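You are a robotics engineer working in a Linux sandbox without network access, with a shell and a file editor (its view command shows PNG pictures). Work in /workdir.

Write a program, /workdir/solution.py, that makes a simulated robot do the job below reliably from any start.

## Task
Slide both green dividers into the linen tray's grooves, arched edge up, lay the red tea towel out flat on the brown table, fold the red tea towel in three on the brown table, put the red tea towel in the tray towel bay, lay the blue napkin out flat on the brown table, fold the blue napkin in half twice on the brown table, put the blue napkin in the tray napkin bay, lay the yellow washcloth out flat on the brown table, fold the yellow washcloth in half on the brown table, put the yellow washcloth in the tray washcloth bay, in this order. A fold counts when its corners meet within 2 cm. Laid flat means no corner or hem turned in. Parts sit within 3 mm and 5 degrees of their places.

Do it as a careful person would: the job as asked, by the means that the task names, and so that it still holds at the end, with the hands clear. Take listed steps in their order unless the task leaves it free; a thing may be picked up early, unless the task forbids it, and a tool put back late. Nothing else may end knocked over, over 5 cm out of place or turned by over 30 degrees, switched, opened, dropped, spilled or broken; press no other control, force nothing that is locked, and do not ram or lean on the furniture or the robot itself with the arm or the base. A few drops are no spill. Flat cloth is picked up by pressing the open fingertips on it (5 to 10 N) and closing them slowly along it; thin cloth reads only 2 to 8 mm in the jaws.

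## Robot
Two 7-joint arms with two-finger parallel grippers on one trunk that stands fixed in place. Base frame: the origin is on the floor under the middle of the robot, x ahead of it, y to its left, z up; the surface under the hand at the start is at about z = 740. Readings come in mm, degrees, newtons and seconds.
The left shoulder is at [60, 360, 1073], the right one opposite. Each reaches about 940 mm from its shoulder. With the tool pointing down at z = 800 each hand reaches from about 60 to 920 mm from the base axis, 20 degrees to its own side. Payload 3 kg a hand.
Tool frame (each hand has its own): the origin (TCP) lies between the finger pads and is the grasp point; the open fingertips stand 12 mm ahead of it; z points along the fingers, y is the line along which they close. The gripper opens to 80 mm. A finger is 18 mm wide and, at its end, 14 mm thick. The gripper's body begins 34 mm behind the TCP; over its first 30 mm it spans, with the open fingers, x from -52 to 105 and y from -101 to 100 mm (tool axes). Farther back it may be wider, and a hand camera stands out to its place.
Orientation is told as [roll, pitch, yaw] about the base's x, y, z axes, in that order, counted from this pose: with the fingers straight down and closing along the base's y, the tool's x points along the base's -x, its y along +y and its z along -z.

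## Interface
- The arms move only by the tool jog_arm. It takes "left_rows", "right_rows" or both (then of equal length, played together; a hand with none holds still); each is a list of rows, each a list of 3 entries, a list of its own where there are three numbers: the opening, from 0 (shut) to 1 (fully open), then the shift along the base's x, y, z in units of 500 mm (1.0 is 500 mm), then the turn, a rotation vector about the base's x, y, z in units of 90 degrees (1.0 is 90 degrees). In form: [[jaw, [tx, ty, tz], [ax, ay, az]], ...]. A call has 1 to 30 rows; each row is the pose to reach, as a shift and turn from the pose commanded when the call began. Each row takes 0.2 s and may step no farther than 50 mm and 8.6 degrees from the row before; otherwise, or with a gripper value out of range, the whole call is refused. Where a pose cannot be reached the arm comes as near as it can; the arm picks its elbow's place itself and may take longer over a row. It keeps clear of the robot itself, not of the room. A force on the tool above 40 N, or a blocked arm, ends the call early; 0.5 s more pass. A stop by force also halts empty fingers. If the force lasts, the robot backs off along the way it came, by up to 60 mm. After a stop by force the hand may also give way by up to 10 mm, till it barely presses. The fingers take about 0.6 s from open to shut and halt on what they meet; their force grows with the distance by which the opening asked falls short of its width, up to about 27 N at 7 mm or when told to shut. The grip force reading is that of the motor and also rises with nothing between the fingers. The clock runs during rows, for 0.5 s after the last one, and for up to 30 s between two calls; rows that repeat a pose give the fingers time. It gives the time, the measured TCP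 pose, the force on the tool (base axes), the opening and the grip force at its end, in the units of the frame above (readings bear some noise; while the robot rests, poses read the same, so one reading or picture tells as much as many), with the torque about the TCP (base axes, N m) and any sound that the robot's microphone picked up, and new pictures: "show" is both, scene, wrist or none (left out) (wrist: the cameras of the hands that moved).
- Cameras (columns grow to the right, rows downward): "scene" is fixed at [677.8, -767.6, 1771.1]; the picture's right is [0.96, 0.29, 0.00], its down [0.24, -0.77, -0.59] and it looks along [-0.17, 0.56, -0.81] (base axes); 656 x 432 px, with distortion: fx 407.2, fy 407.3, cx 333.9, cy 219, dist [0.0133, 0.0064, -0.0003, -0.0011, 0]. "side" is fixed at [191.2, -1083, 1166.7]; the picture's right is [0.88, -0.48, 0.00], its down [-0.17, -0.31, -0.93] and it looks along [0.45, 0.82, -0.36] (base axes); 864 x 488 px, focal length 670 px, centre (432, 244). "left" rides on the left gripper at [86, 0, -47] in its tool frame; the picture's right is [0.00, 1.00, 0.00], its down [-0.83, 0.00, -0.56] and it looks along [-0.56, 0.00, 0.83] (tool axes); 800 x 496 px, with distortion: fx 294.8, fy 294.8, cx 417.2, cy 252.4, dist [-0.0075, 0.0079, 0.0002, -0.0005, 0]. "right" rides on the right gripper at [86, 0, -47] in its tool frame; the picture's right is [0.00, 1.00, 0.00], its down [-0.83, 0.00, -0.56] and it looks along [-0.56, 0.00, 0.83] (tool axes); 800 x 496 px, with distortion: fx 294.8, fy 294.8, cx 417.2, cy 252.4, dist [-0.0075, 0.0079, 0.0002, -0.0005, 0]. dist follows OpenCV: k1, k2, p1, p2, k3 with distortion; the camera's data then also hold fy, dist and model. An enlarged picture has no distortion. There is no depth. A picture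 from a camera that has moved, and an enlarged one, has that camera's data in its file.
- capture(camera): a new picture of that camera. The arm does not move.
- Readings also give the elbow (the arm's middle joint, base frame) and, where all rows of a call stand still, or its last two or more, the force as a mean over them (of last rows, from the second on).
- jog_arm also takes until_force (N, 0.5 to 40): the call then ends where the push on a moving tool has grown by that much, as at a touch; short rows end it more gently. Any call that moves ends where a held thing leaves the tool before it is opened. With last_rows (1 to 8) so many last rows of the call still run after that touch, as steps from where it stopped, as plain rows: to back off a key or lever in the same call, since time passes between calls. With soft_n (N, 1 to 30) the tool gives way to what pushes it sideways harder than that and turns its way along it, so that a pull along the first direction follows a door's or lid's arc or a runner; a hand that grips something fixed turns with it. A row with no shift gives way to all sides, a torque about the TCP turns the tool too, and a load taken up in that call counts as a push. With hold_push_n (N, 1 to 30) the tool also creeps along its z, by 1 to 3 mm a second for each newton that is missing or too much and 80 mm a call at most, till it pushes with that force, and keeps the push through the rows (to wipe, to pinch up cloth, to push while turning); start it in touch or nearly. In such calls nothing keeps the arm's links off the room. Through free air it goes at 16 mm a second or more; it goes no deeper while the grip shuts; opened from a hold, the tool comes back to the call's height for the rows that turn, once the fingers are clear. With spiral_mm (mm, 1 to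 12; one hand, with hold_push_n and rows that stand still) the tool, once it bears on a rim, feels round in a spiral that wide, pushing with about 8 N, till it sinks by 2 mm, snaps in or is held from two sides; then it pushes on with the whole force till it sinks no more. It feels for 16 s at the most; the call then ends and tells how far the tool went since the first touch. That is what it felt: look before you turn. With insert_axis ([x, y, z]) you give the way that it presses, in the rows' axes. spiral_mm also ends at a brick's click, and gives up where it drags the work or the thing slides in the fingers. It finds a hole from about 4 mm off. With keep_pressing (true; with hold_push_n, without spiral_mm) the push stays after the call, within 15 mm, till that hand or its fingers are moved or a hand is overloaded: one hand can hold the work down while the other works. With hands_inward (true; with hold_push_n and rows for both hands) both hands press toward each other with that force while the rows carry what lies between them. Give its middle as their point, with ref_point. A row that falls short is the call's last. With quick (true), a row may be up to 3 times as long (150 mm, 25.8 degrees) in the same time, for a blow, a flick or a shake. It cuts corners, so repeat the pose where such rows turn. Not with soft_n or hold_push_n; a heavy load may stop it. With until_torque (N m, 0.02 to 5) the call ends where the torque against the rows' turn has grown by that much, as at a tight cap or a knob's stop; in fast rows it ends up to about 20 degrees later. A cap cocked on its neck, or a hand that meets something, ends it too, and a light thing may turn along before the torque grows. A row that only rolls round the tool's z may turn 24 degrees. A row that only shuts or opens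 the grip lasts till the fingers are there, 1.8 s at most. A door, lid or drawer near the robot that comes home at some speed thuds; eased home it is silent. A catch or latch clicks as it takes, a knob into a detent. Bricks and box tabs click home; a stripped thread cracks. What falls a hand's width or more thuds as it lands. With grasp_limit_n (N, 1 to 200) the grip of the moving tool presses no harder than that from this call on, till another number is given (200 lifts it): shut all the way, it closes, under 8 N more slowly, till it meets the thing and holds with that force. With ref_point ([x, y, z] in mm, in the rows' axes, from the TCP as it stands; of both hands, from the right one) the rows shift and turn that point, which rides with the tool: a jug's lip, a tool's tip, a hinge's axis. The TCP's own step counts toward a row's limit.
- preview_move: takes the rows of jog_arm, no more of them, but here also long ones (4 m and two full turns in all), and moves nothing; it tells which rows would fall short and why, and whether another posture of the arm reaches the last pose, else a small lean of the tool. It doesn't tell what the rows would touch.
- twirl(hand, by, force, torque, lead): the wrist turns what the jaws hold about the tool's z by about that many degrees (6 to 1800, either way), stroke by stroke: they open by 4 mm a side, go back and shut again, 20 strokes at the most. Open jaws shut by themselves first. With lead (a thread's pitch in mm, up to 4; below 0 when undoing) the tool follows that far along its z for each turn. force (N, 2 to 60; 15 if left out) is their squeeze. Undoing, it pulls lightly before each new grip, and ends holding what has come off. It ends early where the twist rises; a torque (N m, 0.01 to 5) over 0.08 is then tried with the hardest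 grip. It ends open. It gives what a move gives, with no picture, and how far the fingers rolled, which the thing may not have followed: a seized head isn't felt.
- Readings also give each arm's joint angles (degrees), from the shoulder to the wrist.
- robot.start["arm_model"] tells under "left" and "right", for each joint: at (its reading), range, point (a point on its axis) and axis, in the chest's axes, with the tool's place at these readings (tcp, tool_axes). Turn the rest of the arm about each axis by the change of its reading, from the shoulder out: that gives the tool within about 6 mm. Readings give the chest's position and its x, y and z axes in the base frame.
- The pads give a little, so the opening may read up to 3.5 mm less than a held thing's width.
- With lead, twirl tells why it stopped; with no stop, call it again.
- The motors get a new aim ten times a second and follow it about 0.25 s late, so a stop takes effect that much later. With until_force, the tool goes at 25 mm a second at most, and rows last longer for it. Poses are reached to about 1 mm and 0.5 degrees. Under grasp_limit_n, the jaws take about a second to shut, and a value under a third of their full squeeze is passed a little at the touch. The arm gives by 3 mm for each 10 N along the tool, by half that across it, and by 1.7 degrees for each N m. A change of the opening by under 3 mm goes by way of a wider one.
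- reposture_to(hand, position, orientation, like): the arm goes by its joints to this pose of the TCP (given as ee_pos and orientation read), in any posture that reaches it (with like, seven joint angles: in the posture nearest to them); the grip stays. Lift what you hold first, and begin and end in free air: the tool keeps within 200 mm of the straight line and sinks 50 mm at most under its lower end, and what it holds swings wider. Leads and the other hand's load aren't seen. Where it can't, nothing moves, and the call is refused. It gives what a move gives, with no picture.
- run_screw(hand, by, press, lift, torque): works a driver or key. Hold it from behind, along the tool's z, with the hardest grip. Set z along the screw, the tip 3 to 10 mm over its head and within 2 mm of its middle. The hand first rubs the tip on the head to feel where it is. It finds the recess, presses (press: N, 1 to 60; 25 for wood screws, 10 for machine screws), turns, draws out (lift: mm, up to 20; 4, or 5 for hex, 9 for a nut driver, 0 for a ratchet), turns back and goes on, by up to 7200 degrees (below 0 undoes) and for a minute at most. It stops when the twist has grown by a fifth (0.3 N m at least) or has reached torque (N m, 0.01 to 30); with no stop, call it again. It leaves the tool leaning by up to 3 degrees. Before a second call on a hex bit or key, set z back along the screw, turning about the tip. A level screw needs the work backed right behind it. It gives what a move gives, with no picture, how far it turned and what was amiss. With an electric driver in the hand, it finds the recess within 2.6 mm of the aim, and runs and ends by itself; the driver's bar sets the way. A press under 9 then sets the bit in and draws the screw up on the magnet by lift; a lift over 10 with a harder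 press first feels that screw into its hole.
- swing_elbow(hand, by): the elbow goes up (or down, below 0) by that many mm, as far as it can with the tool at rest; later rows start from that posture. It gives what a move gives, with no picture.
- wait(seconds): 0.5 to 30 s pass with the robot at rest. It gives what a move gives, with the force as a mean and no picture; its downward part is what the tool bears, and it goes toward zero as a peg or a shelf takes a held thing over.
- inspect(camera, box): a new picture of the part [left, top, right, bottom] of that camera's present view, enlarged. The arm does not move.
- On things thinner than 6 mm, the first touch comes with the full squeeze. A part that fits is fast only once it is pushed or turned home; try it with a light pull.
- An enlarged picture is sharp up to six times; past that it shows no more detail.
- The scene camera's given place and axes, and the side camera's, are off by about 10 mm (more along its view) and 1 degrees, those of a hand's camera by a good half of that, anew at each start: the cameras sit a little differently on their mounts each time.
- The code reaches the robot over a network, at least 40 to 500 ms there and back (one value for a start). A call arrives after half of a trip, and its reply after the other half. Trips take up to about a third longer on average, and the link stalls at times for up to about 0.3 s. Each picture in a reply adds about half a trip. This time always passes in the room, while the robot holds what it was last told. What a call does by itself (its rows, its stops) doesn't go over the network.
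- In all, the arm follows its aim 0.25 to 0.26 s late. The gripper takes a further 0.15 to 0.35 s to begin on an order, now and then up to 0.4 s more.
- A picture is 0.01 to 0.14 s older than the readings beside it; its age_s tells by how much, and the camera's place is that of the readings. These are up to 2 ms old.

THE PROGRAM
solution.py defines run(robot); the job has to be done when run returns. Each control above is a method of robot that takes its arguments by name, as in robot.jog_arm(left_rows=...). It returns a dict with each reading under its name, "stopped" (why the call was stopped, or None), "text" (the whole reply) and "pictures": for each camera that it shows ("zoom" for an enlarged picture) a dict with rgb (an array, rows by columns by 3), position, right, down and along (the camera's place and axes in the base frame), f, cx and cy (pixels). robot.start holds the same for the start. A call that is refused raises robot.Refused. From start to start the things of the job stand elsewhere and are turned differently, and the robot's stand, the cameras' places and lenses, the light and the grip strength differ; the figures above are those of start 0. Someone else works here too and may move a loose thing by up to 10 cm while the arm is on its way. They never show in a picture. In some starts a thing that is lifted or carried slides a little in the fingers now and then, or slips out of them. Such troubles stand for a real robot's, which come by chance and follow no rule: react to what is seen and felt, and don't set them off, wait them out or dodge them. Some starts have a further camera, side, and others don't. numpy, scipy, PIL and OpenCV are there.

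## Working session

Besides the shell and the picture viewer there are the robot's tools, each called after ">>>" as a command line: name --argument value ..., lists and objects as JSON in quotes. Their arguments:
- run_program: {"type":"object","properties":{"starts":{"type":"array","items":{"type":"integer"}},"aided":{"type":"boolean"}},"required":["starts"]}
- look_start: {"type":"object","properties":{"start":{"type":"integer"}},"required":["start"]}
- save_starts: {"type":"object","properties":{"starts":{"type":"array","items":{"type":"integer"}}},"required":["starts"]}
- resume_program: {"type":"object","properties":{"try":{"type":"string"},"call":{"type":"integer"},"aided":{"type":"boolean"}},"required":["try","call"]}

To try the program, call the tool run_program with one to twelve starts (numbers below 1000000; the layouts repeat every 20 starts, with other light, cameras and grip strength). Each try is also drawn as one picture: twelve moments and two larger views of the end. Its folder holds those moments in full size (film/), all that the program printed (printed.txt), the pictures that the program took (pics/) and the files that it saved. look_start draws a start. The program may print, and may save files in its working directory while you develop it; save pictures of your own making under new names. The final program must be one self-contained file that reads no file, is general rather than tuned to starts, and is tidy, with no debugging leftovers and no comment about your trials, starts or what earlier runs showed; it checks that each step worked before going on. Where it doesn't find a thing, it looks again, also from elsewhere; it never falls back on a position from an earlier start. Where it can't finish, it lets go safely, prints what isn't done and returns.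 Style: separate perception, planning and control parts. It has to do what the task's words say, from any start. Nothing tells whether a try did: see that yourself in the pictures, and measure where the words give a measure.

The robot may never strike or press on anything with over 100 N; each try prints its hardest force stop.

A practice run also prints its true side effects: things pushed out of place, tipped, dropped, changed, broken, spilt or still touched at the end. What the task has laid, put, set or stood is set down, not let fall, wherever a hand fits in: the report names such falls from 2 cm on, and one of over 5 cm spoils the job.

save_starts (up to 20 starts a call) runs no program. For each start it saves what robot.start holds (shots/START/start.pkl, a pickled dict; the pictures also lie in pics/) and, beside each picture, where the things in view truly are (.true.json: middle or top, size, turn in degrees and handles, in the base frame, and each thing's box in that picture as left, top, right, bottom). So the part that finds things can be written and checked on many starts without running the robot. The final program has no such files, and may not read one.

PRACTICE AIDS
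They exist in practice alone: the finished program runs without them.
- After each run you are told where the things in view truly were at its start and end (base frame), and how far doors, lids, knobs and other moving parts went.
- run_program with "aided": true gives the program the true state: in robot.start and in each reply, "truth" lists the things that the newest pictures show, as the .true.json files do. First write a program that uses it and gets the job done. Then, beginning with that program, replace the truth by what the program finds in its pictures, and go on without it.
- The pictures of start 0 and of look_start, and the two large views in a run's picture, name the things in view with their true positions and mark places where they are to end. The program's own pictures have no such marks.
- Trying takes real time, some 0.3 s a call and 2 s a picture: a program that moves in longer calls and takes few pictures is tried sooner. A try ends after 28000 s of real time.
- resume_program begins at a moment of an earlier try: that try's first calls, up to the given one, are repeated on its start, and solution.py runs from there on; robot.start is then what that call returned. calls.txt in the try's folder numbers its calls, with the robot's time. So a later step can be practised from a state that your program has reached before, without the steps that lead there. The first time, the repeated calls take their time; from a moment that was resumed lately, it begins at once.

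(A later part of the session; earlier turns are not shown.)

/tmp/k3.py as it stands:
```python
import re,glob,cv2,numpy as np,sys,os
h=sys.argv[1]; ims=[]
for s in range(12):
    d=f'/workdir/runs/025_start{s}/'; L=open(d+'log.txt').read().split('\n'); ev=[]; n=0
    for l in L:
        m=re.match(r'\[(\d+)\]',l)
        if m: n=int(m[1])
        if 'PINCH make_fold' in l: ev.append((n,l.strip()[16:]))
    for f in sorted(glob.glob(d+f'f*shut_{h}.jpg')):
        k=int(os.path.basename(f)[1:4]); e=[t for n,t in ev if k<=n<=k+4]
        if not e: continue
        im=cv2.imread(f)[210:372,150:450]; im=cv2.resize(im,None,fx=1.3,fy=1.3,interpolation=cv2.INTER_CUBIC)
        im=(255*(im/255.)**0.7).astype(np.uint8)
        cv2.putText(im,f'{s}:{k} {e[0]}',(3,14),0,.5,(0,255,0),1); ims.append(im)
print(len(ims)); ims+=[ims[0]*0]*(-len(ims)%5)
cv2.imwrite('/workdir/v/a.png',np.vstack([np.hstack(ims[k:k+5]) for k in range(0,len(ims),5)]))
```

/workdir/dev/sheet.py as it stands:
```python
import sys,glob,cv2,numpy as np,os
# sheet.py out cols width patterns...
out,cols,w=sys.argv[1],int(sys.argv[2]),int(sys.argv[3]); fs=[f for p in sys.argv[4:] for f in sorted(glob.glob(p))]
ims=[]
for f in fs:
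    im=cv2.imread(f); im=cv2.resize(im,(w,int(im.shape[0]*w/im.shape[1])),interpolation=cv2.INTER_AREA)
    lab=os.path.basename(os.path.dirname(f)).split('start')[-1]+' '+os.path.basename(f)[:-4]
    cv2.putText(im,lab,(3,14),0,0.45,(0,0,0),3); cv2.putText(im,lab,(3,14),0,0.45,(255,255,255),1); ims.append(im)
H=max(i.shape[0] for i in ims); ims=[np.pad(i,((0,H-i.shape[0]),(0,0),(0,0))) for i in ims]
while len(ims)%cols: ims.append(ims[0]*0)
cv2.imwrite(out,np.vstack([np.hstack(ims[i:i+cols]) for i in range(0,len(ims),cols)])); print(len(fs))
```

View /workdir/v/a.png

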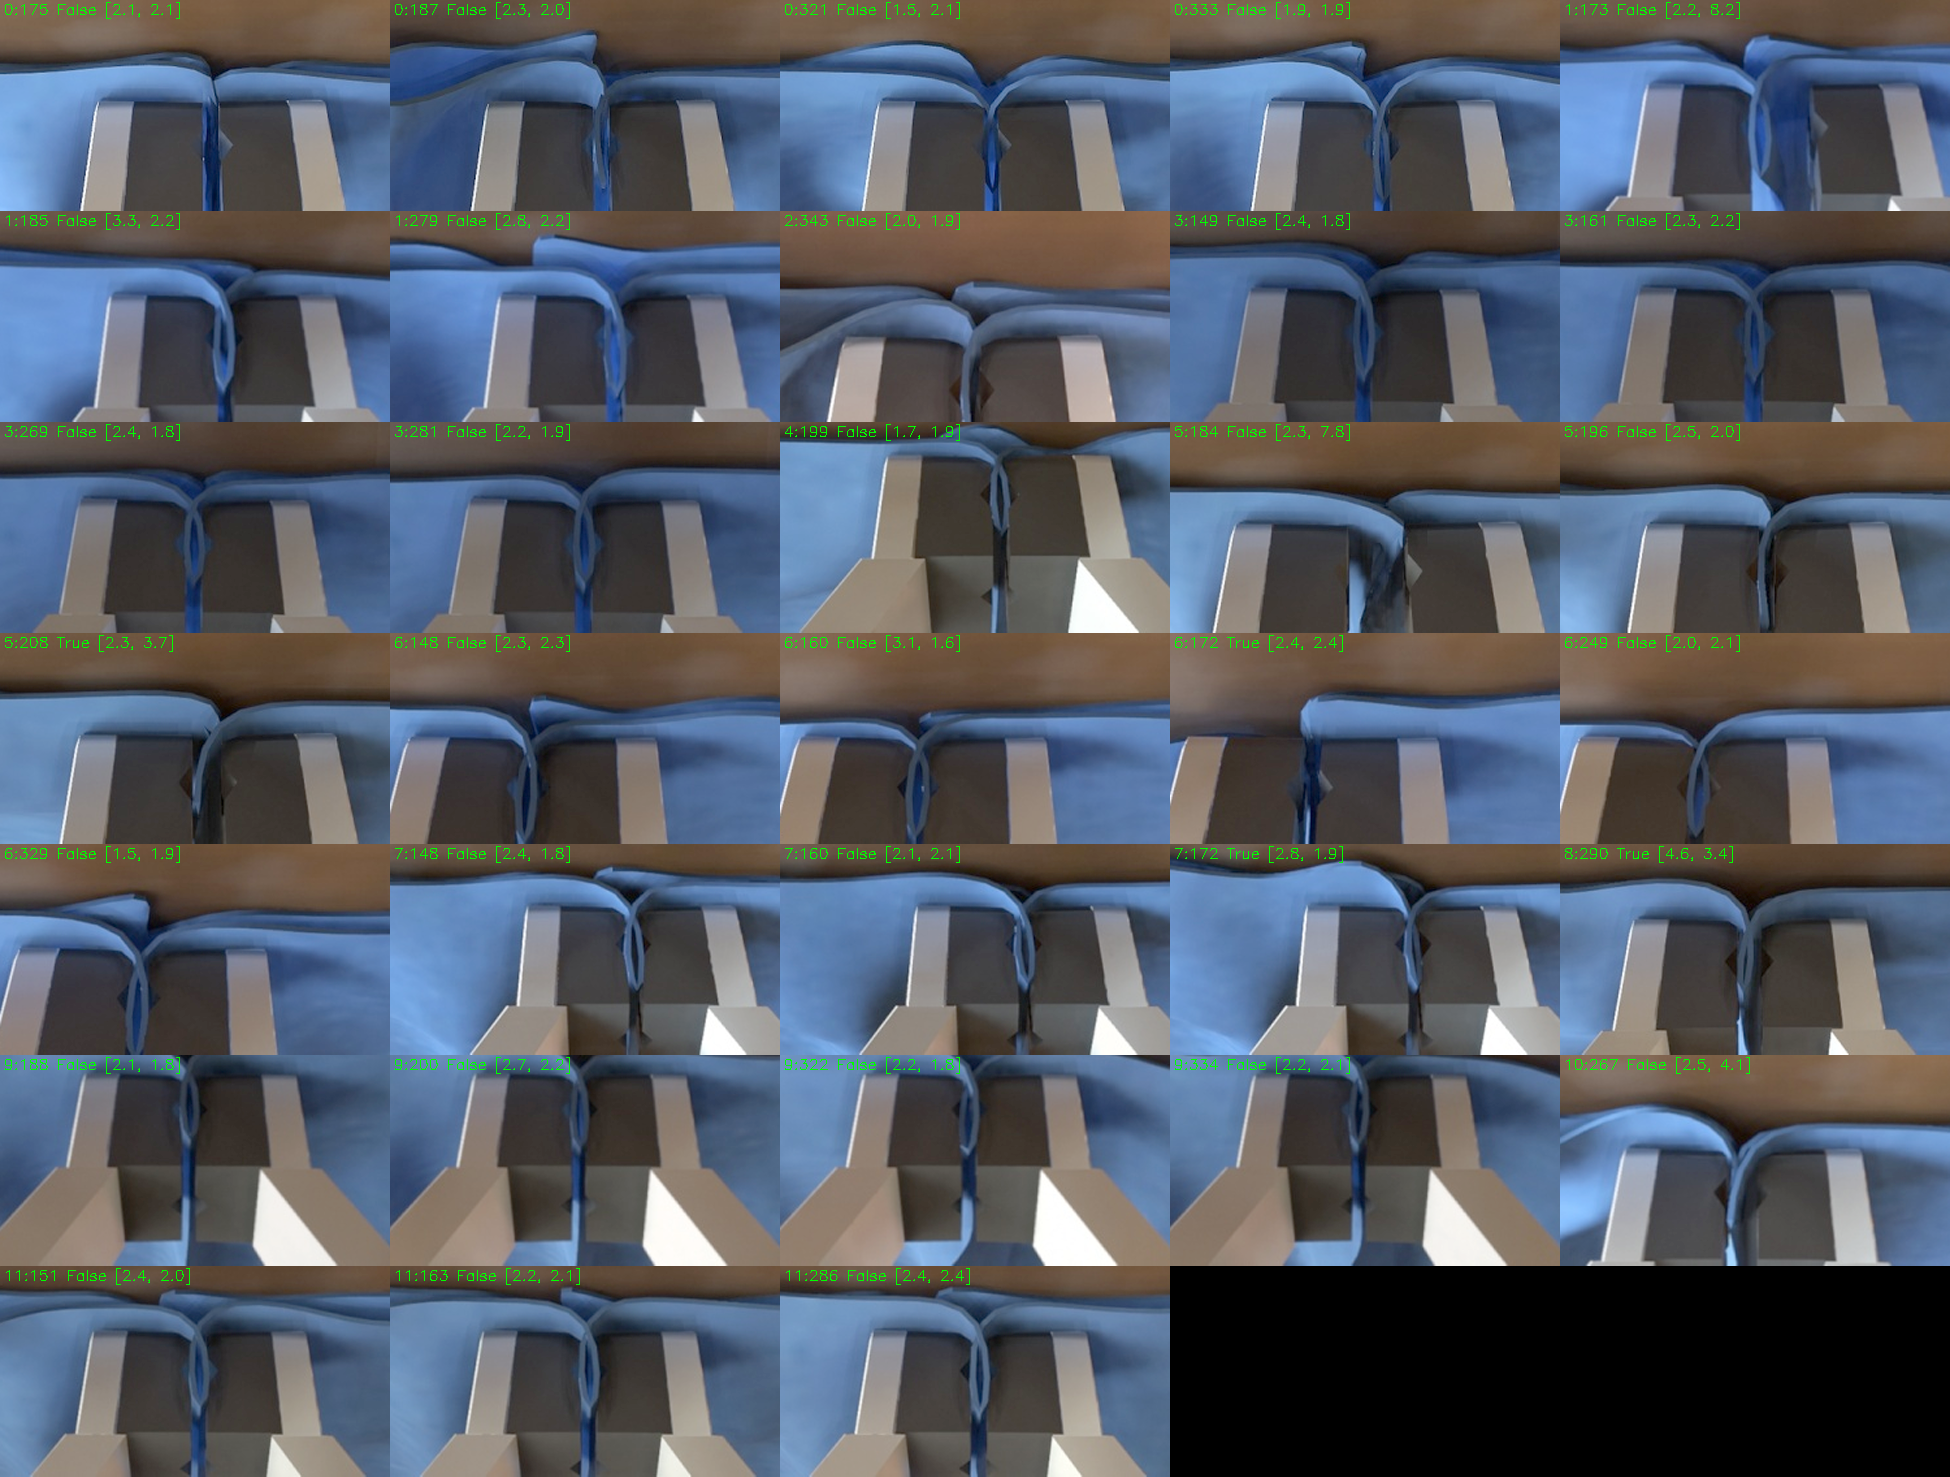

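```bash
cd /workdir; for f in dev/x5.py dev/x6.py dev/x7.py; do echo "== $f"; grep -n "Nip\|VAR\|def " $f | cut -c1-210 | head -24; done; grep -n "Nip(" dev/src_01[579]/a_base.py | cut -c1-220; python3 dev/sheet.py v/a.png 4 480 runs/025_start{7,8,5}/f*drahang_?.jpg runs/025_start6/f*drahang_?.jpg runs/025_start{7,8,5,6}/c*_bF_r.jpg runs/025_start{7,8,5}/b*b.jpg runs/025_start{7,8,5}/f*layhang_r.jpg
```

```text
== dev/x5.py
1:VARS=[(14,45,30),(25,45,30),(14,38,22),(14,0,30),(25,0,22),(0,45,30)]
2:def wide(arms,hands,tag):
6:def EXP(robot,key):
11:    def variant(v):
14:    def mark(what,hands):
21:    def left_behind(s,cloth,hand,pinch):
27:    def look(s,c):
31:        o=lk(s,c); LAST['cov']=coverage(o,c); k[0]+=1; variant(VARS[k[0]%6]); return o
35:    def is_flat(o,c):
49:            variant(VARS[0])
52:                o=H.look(cloth); variant(VARS[0])
== dev/x6.py
1:def NIPS(c,layers):
2:    return dict(A=Nip(28,40,.5,0,5),B=Nip(28,40,.5,0,12),C=Nip(28,40,.5,0,24),G=Nip(55,70,.5,0,9),S=Nip(17,35,0,0,8),D=Nip(0,35,0,0,7),E=Nip(0,35,0,0,20),
3:                F=Nip(0,35,0,layers*c.thick-0.3,7),H=Nip(16,50,.5,0,9))
4:def wide(arms,hands,tag):
14:def EXP(robot,key):
18:    def mark(what,hands):
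27:    def look(s,c):
33:    def is_flat(o,c):
37:    def trial(cloth,o,side,name,layers):
== dev/x7.py
1:def wide(arms,hands,tag):
5:def close_look(arms,o,tag):
13:H46,H60=Nip(16,50,.5,0,9),Nip(30,64,.5,0,9)
18:def EXP(robot,key):
22:    def mark(what,hands):
30:    def look(s,c):
36:    def is_flat(o,c):
40:    def fold_m(o,fold,kind):
47:            ok=H.pinch(N,{'left':grips['left']},Nip(w/2,w,.5,0,8),2); wide(arms,['right'],'Mhalf')
49:        else: ok=H.pinch(N,grips,Nip(w/2,w,.5,0,int(kind[1:])),2)
53:    def after(cloth,tag,close=True):
dev/src_019/a_base.py:40:HEM_NIP, LIP_NIP, STACK_NIP = Nip(30, 40, 0, 7), Nip(18, 30, 0, 7), Nip(46, 50, 0.5, 9)
dev/src_019/a_base.py:41:LINE_NIP, PLIES_NIP = Nip(20, 40, 0.5, 7), Nip(30, 60, 0.5, 5)
21
```

View /workdir/v/a.png

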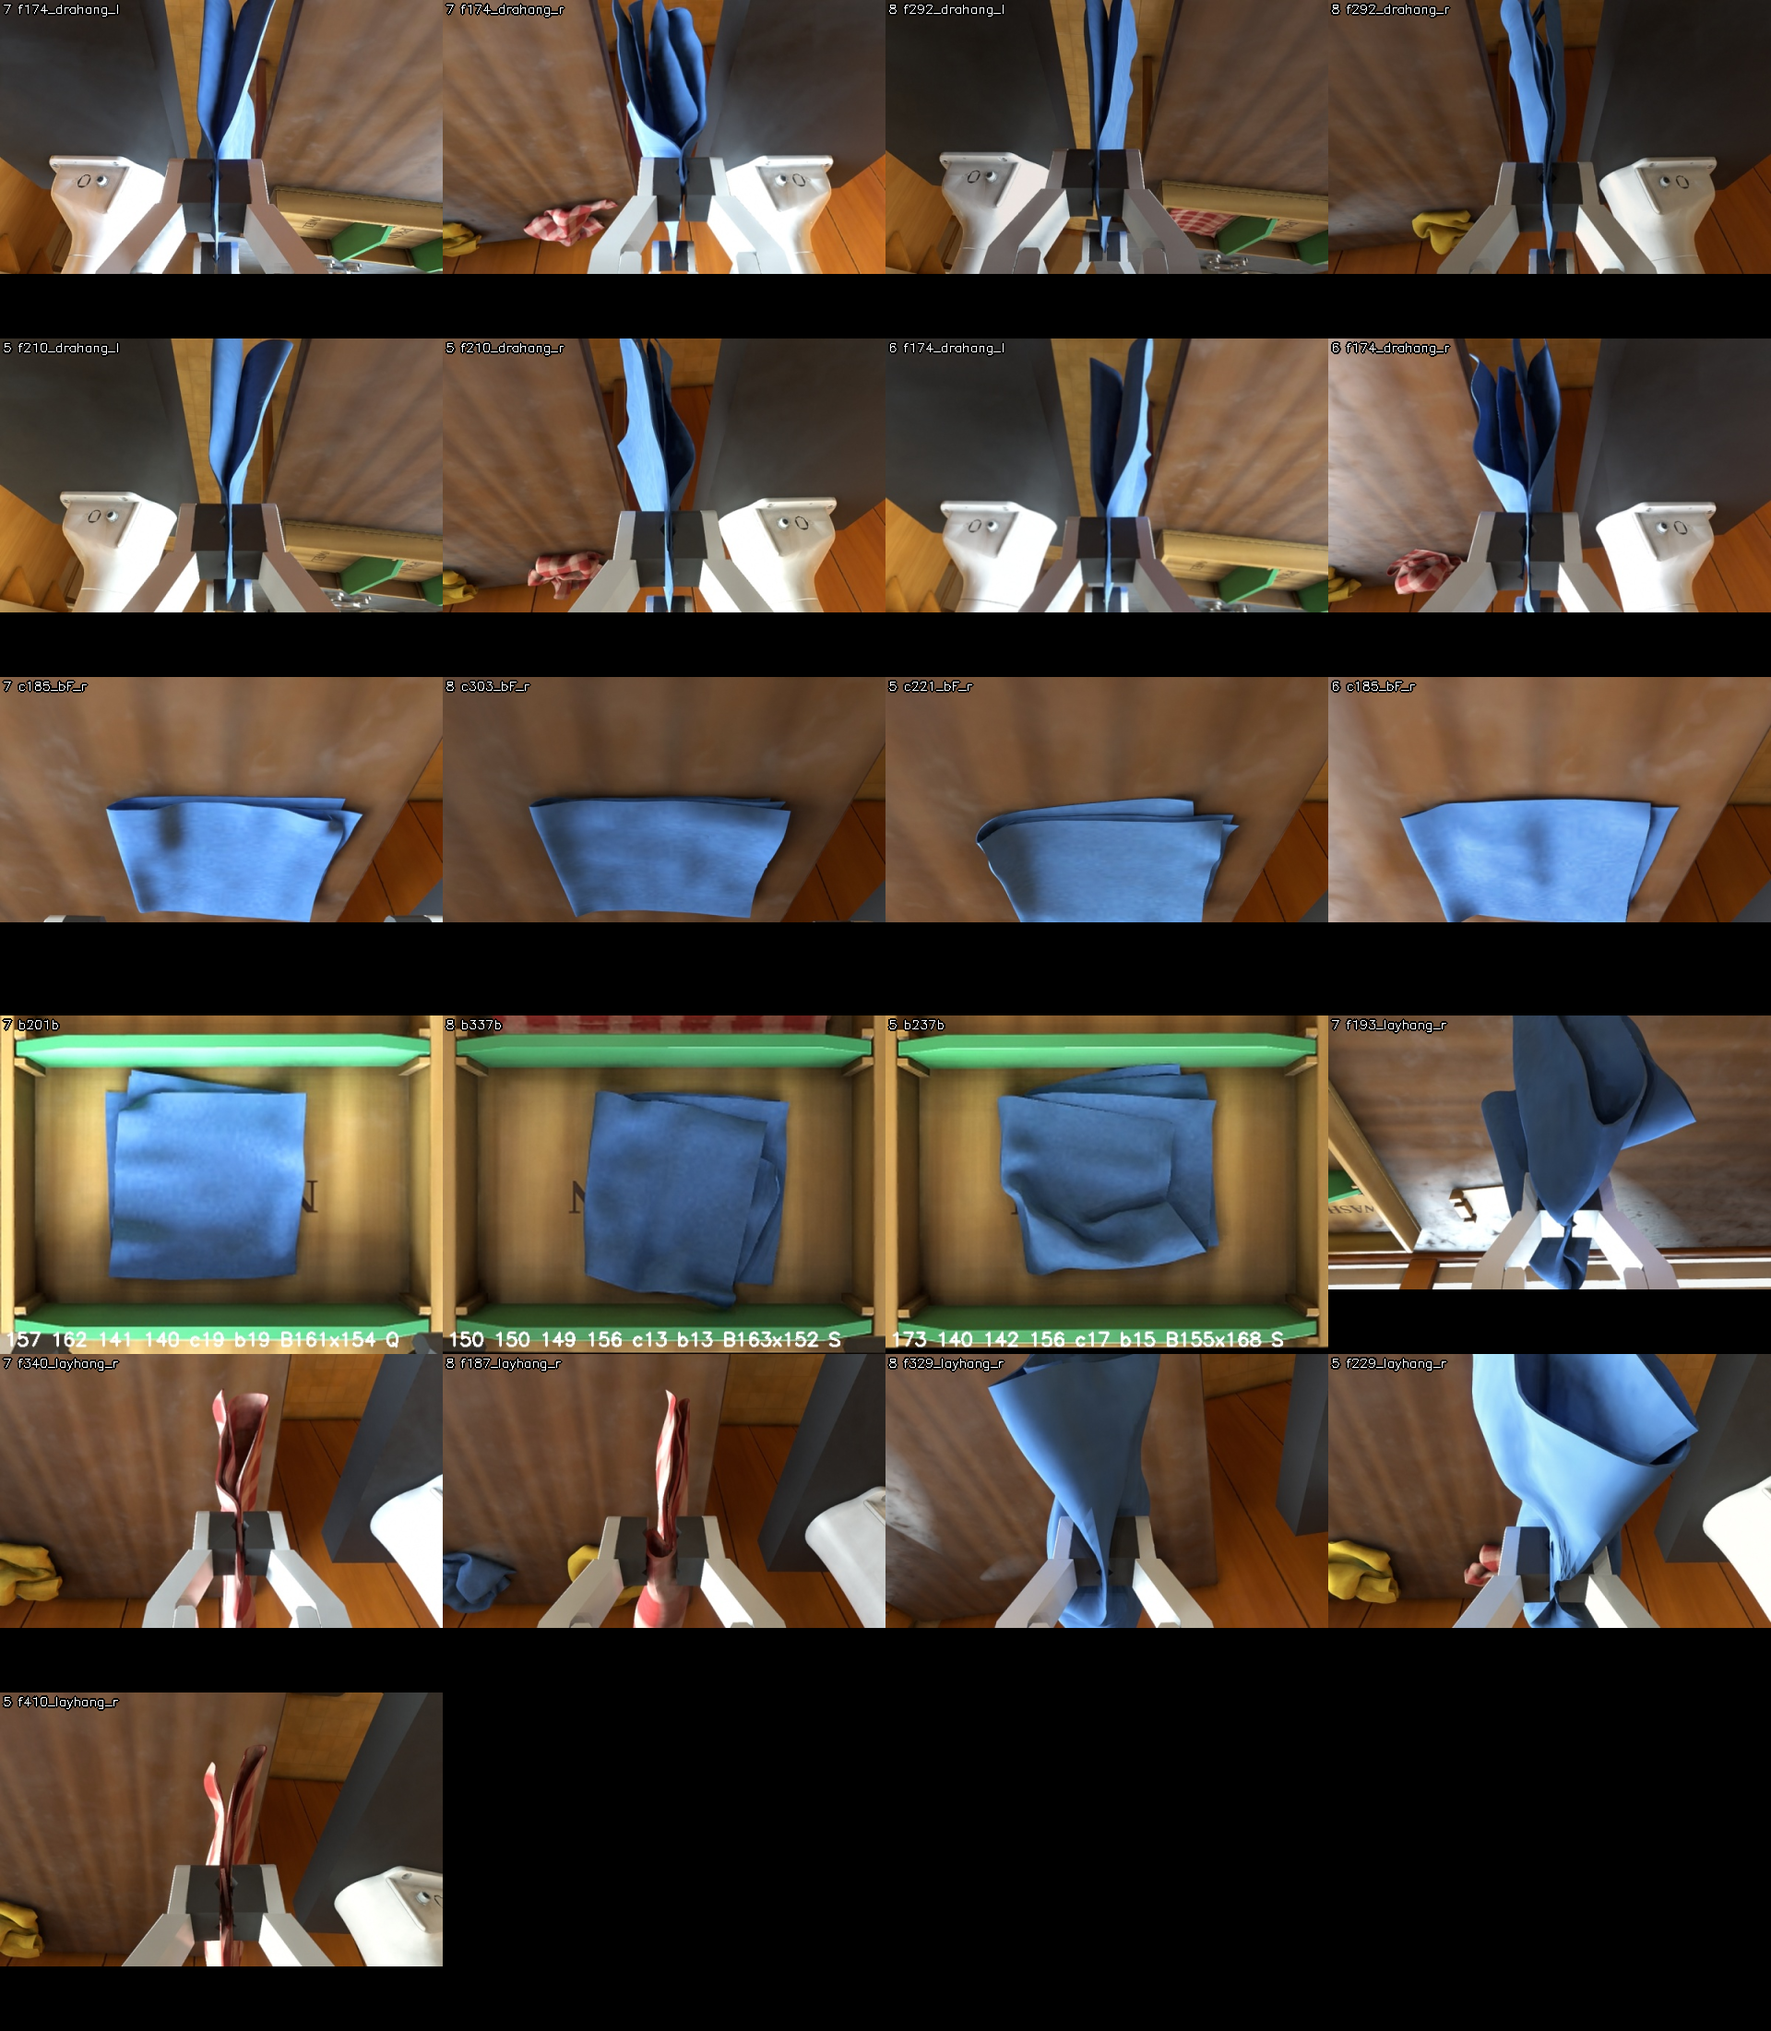

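```bash
cd /workdir; python3 /tmp/k3.py l; python3 dev/ev.py 019 $(ls runs | grep 019 | sed 's/.*start//') | grep -o "^[0-9]*:\|FX\?\[[^]]*\]\|GX\?\[[^]]*\]\|{[^}]*}" | tr '\n' ' ' | cut -c1-3500
```

```text
33
0: {FLAT 256 409 255 409 c5 b5 t=456} F[2.6,2.6] {FOLD 1 Y 262 137 263 142 c6 b8 t=502} GX[0.0,2.7] GX[0.1,2.9] G[1.5,2.5] {BAY 252 144 268 152 c11 b9 } {STOW Y L22 t=638} {FLAT 294 289 292 292 c7 b7 t=763} F[1.6,1.9] {FOLD 1 Y 148 299 148 302 c11 b9 t=806} F[4.1,10.5] {FOLD 2 N 223 135 152 210 c50 b40 t=850} {Unfinished the napkin would not lie flat} 1: {FLAT 300 289 282 280 c6 b7 t=530} F[2.2,2.2] {FOLD 1 Y 148 293 145 296 c7 b6 t=571} F[4.8,10.9] {FOLD 2 N 235 134 147 223 c72 b43 t=619} {FLAT 292 290 295 291 c6 b7 t=866} F[2.0,2.1] {FOLD 1 Y 147 292 147 296 c4 b5 t=905} F[4.8,4.5] {FOLD 2 N 144 123 154 149 c17 b14 t=953} {Unfinished the napkin would not lie flat} 10: {FLAT 257 404 254 408 c6 b9 t=688} F[2.7,2.6] {FOLD 1 Y 259 136 262 145 c8 b10 t=740} GX[0.5,3.1] GX[0.2,2.0] {STOW N L28 t=839} {Unfinished the tea towel would not lie flat} 11: {FLAT 288 284 292 289 c4 b9 t=289} F[2.4,2.1] {FOLD 1 Y 145 290 142 295 c3 b6 t=332} F[3.3,11.0] {FOLD 2 N 139 129 165 121 c12 b12 t=384} {FLAT 290 289 291 287 c4 b4 t=862} F[1.9,2.0] {FOLD 1 Y 149 298 148 298 c7 b7 t=903} F[10.2,10.9] {FOLD 2 N 257 130 141 236 c82 b42 t=942} {Unfinished the napkin would not lie flat} 2: {FLAT 253 410 254 406 c4 b4 t=547} F[2.4,2.5] {FOLD 1 Y 259 129 268 137 c6 b6 t=598} GX[2.6,0.0] G[2.7,2.8] {BAY 247 159 262 154 c18 b19 } {STOW N L28 t=723} {Unfinished the tea towel would not lie flat} 3: {FLAT 294 287 293 283 c4 b7 t=440} FX[0.0,1.9] F[2.0,2.0] {FOLD 1 Y 142 293 151 297 c2 b5 t=512} F[2.4,2.2] {FOLD 2 N 135 107 180 148 c27 b24 t=556} {Unfinished the napkin would not lie flat} 4: {FLAT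 258 410 257 405 c4 b6 t=407} F[2.8,2.6] {FOLD 1 Y 258 140 261 142 c6 b7 t=464} GX[1.7,0.1] GX[0.1,0.8] GX[0.1,0.0] {STOW N L22 t=609} {Unfinished the tea towel would not lie flat} 5: {FLAT 285 290 295 286 c5 b6 t=331} F[2.2,2.0] {Unfinished the napkin was not found} 6: {FLAT 261 267 252 264 c4 b6 t=374} F[4.2,5.3] {FOLD 1 Y 264 137 262 135 c4 b6 t=422} G[3.6] {BAY 250 220 297 83 c34 b35 } {STOW N L32 t=508} {FLAT 270 258 264 257 c4 b6 t=681} F[4.3,4.1] {FOLD 1 Y 273 133 272 131 c6 b6 t=723} G[8.3] {BAY 267 132 269 128 c10 b9 } {STOW Y H46 t=785} {Unfinished the napkin would not lie flat} 7: {FLAT 271 253 262 253 c7 b8 t=423} F[3.8,2.7] {FOLD 1 Y 273 129 270 130 c6 b6 t=464} {BAY 48 67 40 76 c8 b8 } G[3.9] {BAY 240 249 344 94 c63 b31 } {STOW N L32 t=550} {Unfinished the washcloth would not lie flat} 8: {FLAT 256 414 257 411 c4 b4 t=646} F[2.5,2.1] {FOLD 1 Y 260 136 252 136 c2 b7 t=690} GX[2.8,0.0] G[2.4,2.5] {BAY 252 141 255 147 c23 b23 } {STOW N L18 t=811} {Unfinished the tea towel would not lie flat} 9: {FLAT 288 284 297 287 c5 b7 t=328} F[2.3,1.8] {FOLD 1 N 95 296 88 300 c10 b10 t=367} {FLAT 293 281 289 287 c6 b9 t=525} F[1.9,2.1] {FOLD 1 Y 146 294 145 292 c5 b5 t=568} F[3.5,9.3] {FOLD 2 N 157 171 153 147 c17 b16 t=624} {FLAT 293 291 294 287 c6 b6 t=815} F[2.1,2.0] {FOLD 1 Y 147 294 149 295 c5 b6 t=863} F[2.3,9.7] {FOLD 2 N 188 151 144 181 c32 b32 t=912} {Unfinished the napkin would not lie flat} 
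```

View /workdir/v/a.png

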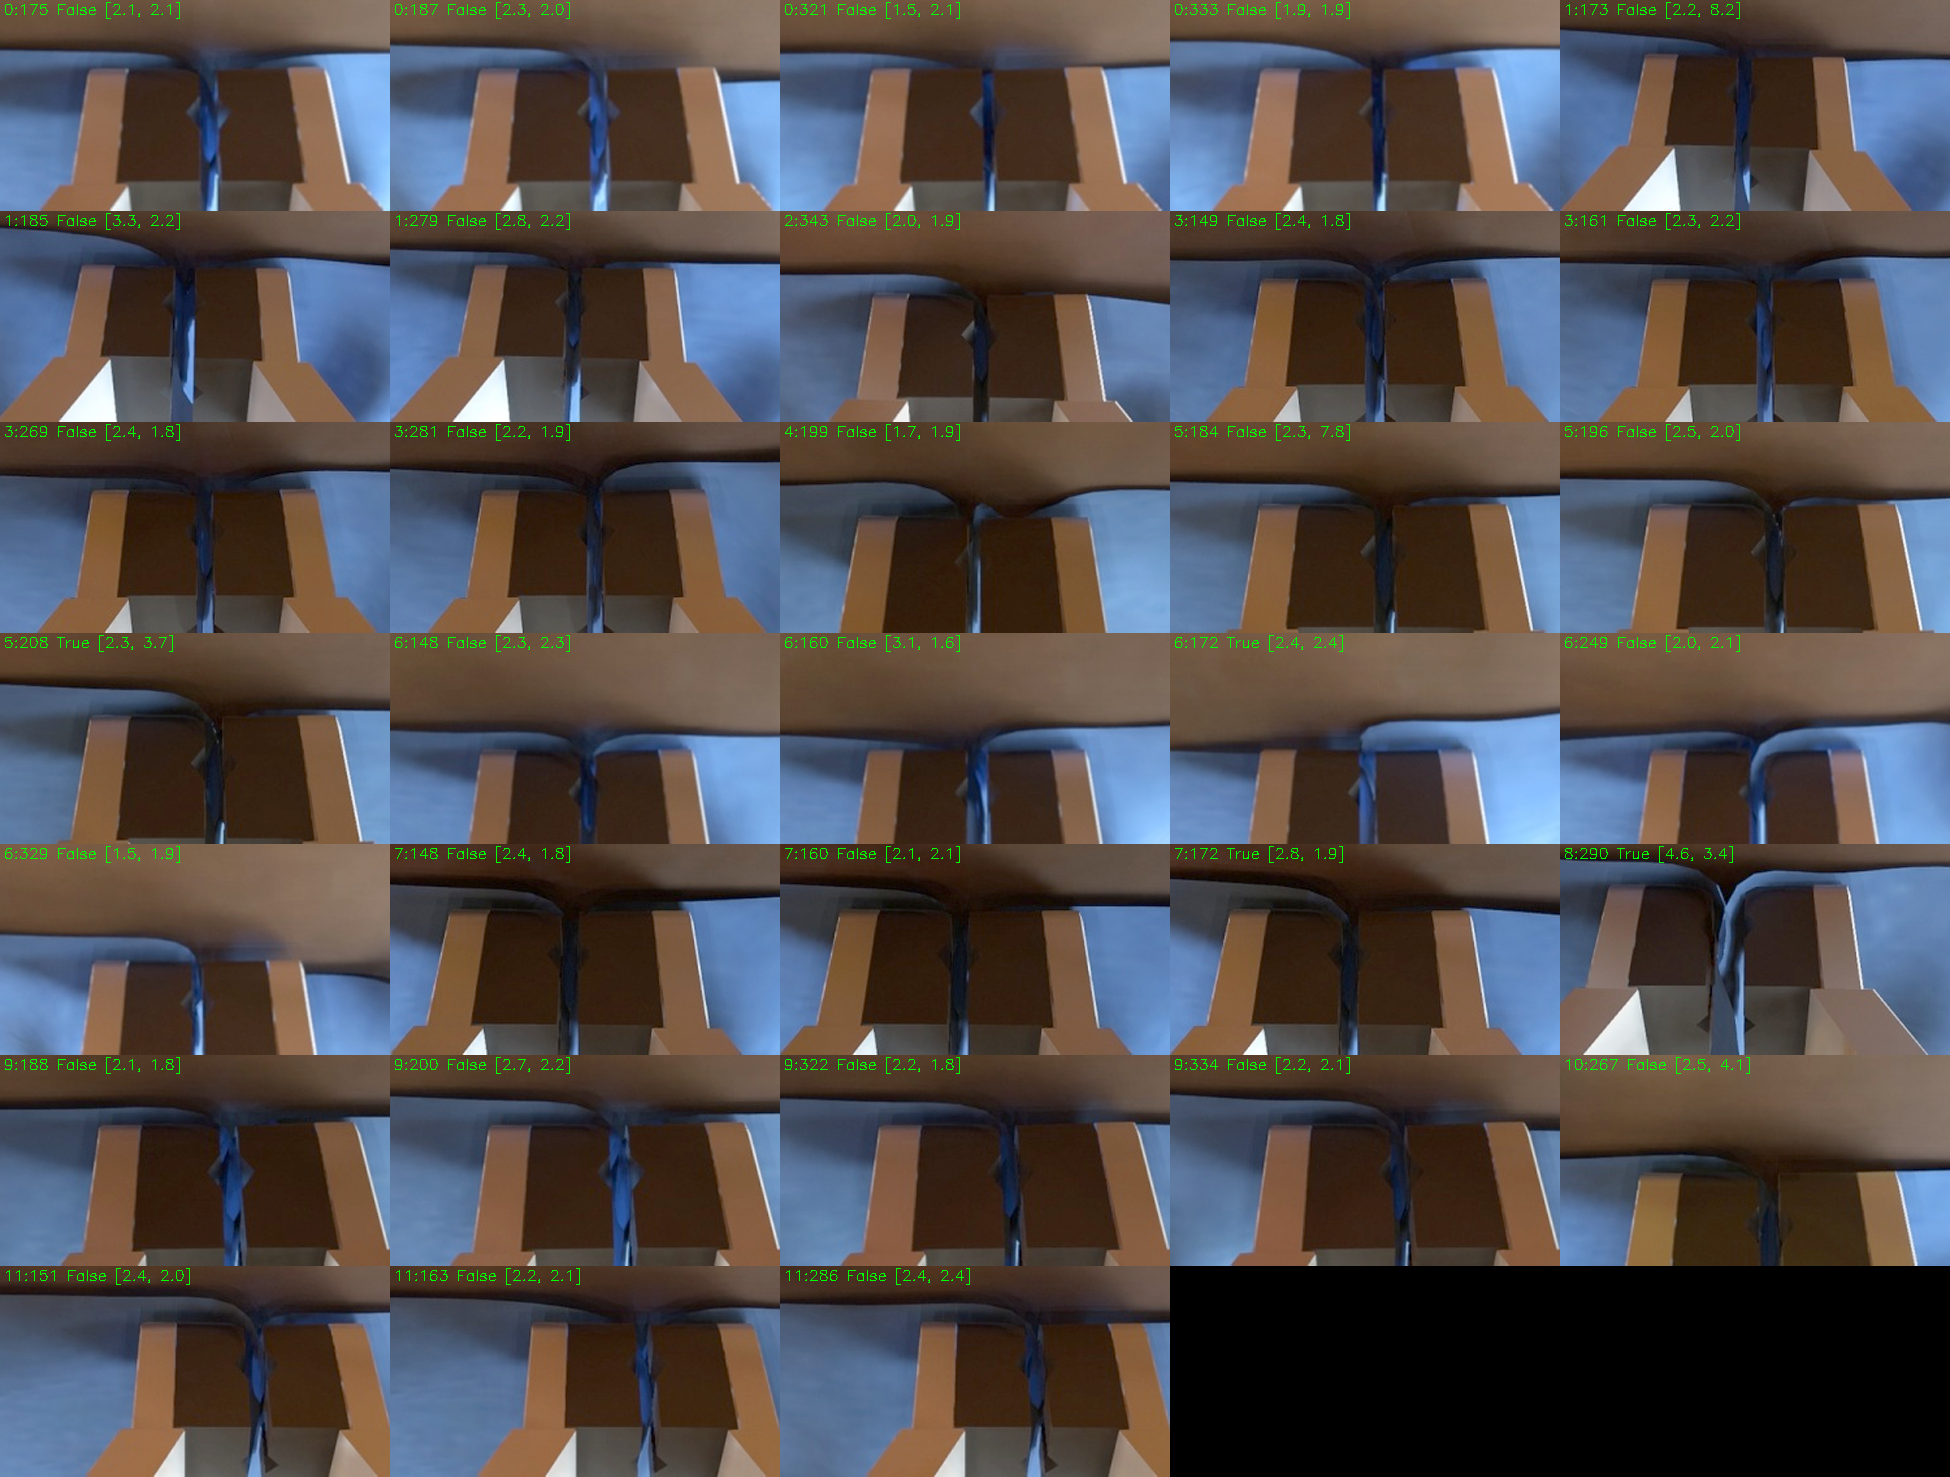

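```bash
cd /workdir; python3 dev/sheet.py v/a.png 5 390 $(for s in 2 8 7 5 10; do ls runs/025_start$s/c*_rF_?.jpg runs/025_start$s/b*r.jpg runs/025_start$s/c*_r[SAT][01]_r.jpg; done)
```

```text
25
```

View /workdir/v/a.png

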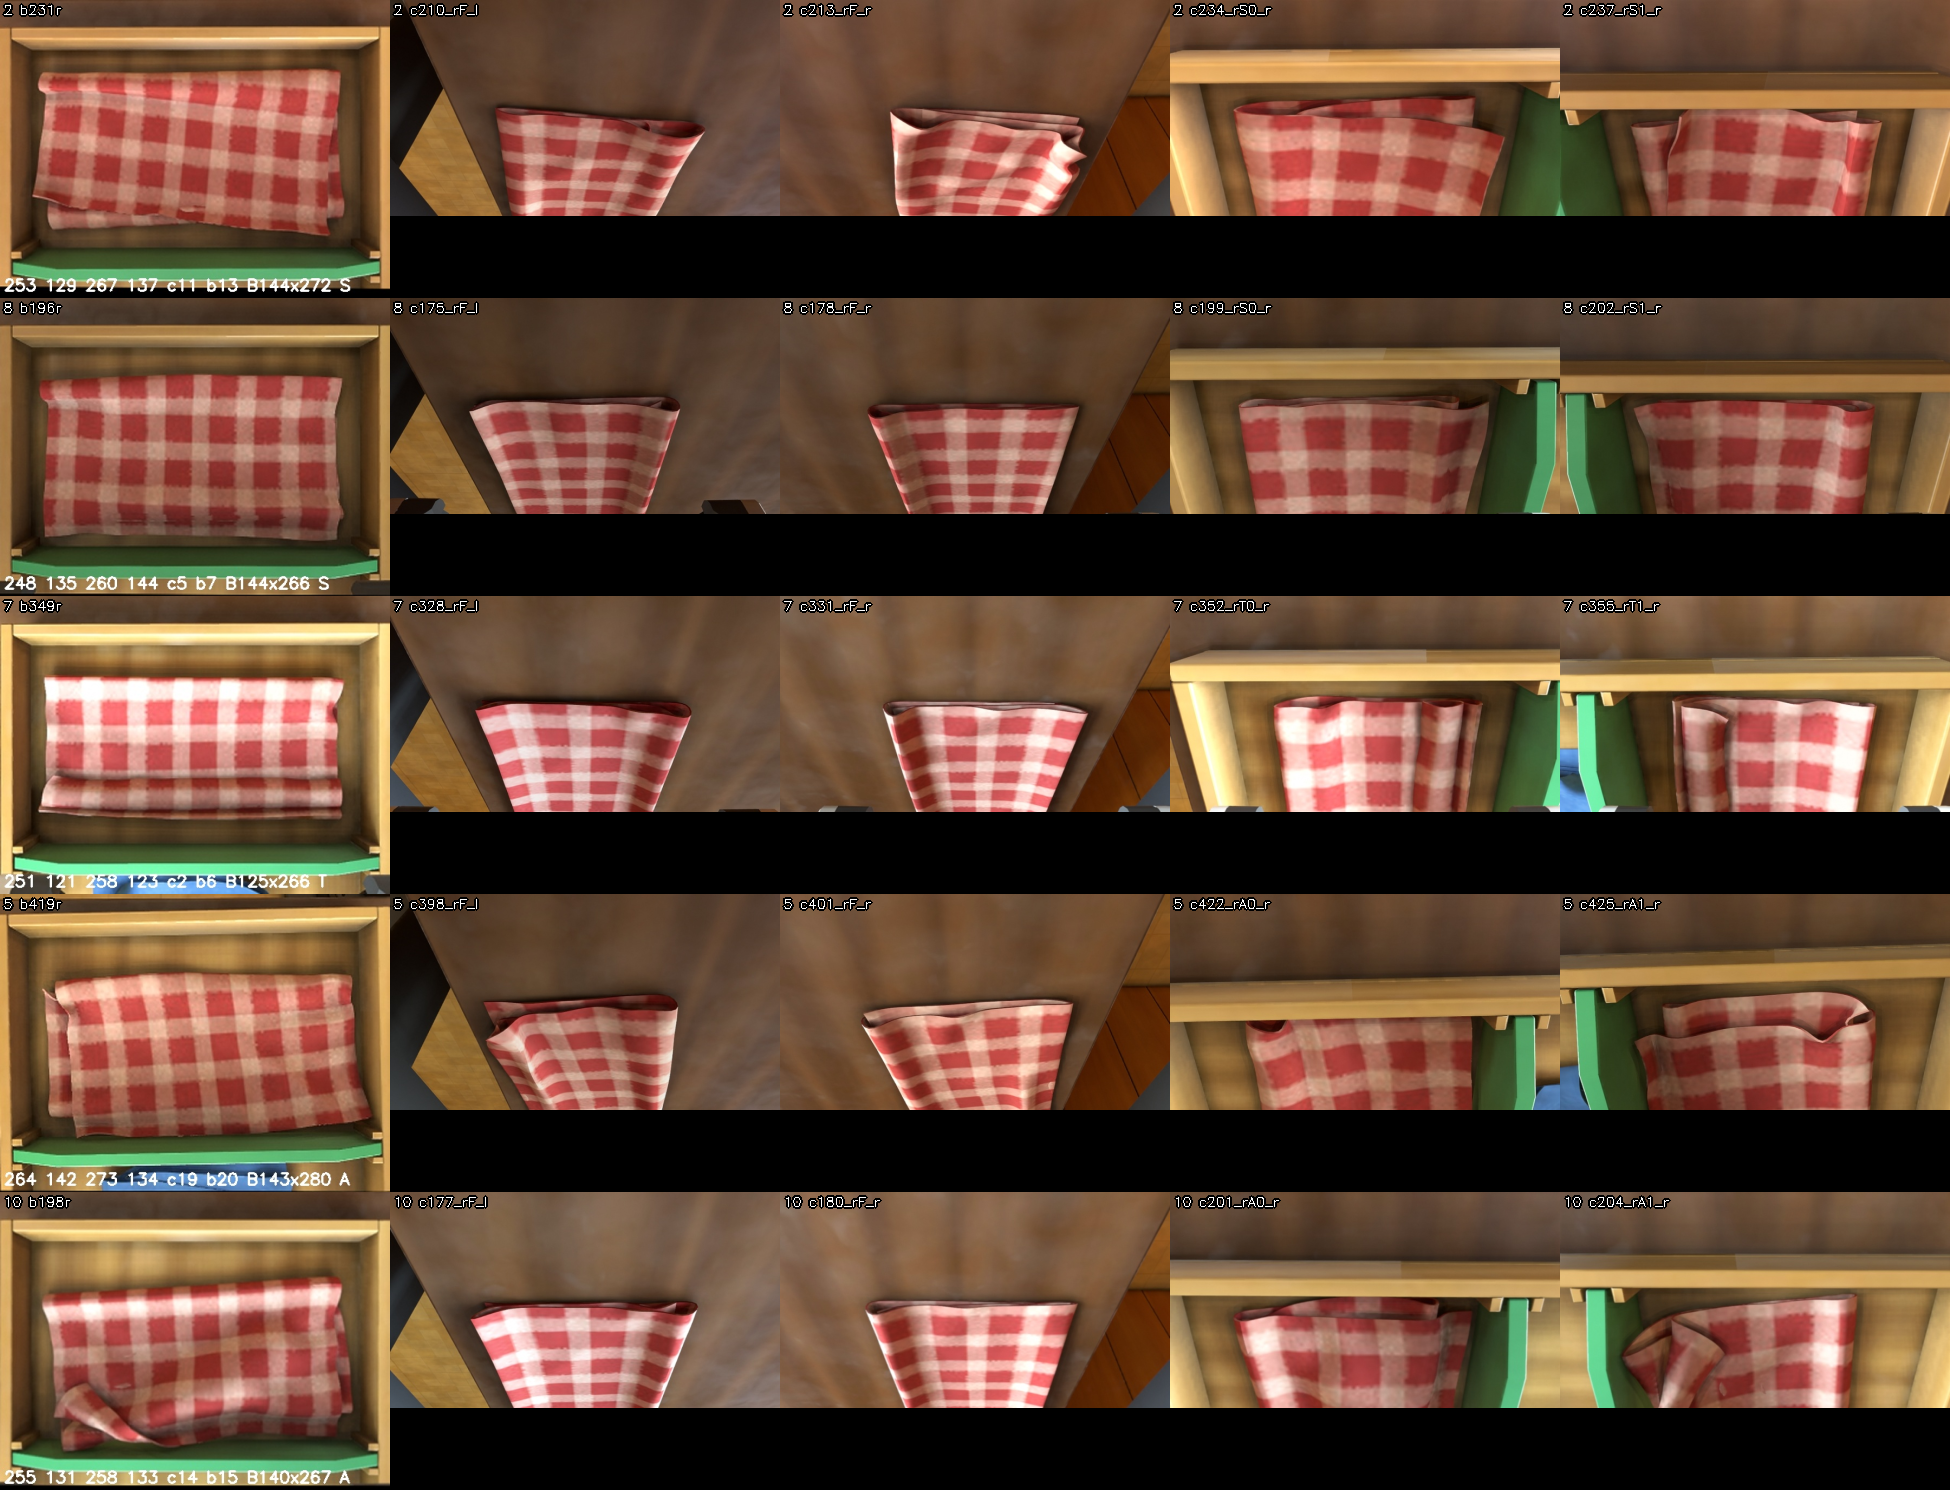

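```bash
cd /workdir; python3 dev/sheet.py v/a.png 4 480 runs/025_start{7,8,5,6}/f*dralaid_r.jpg  runs/025_start{7,8,5,10,2}/f*laydown_?.jpg runs/025_start{7,10}/f*layhang_l.jpg
```

```text
19
```

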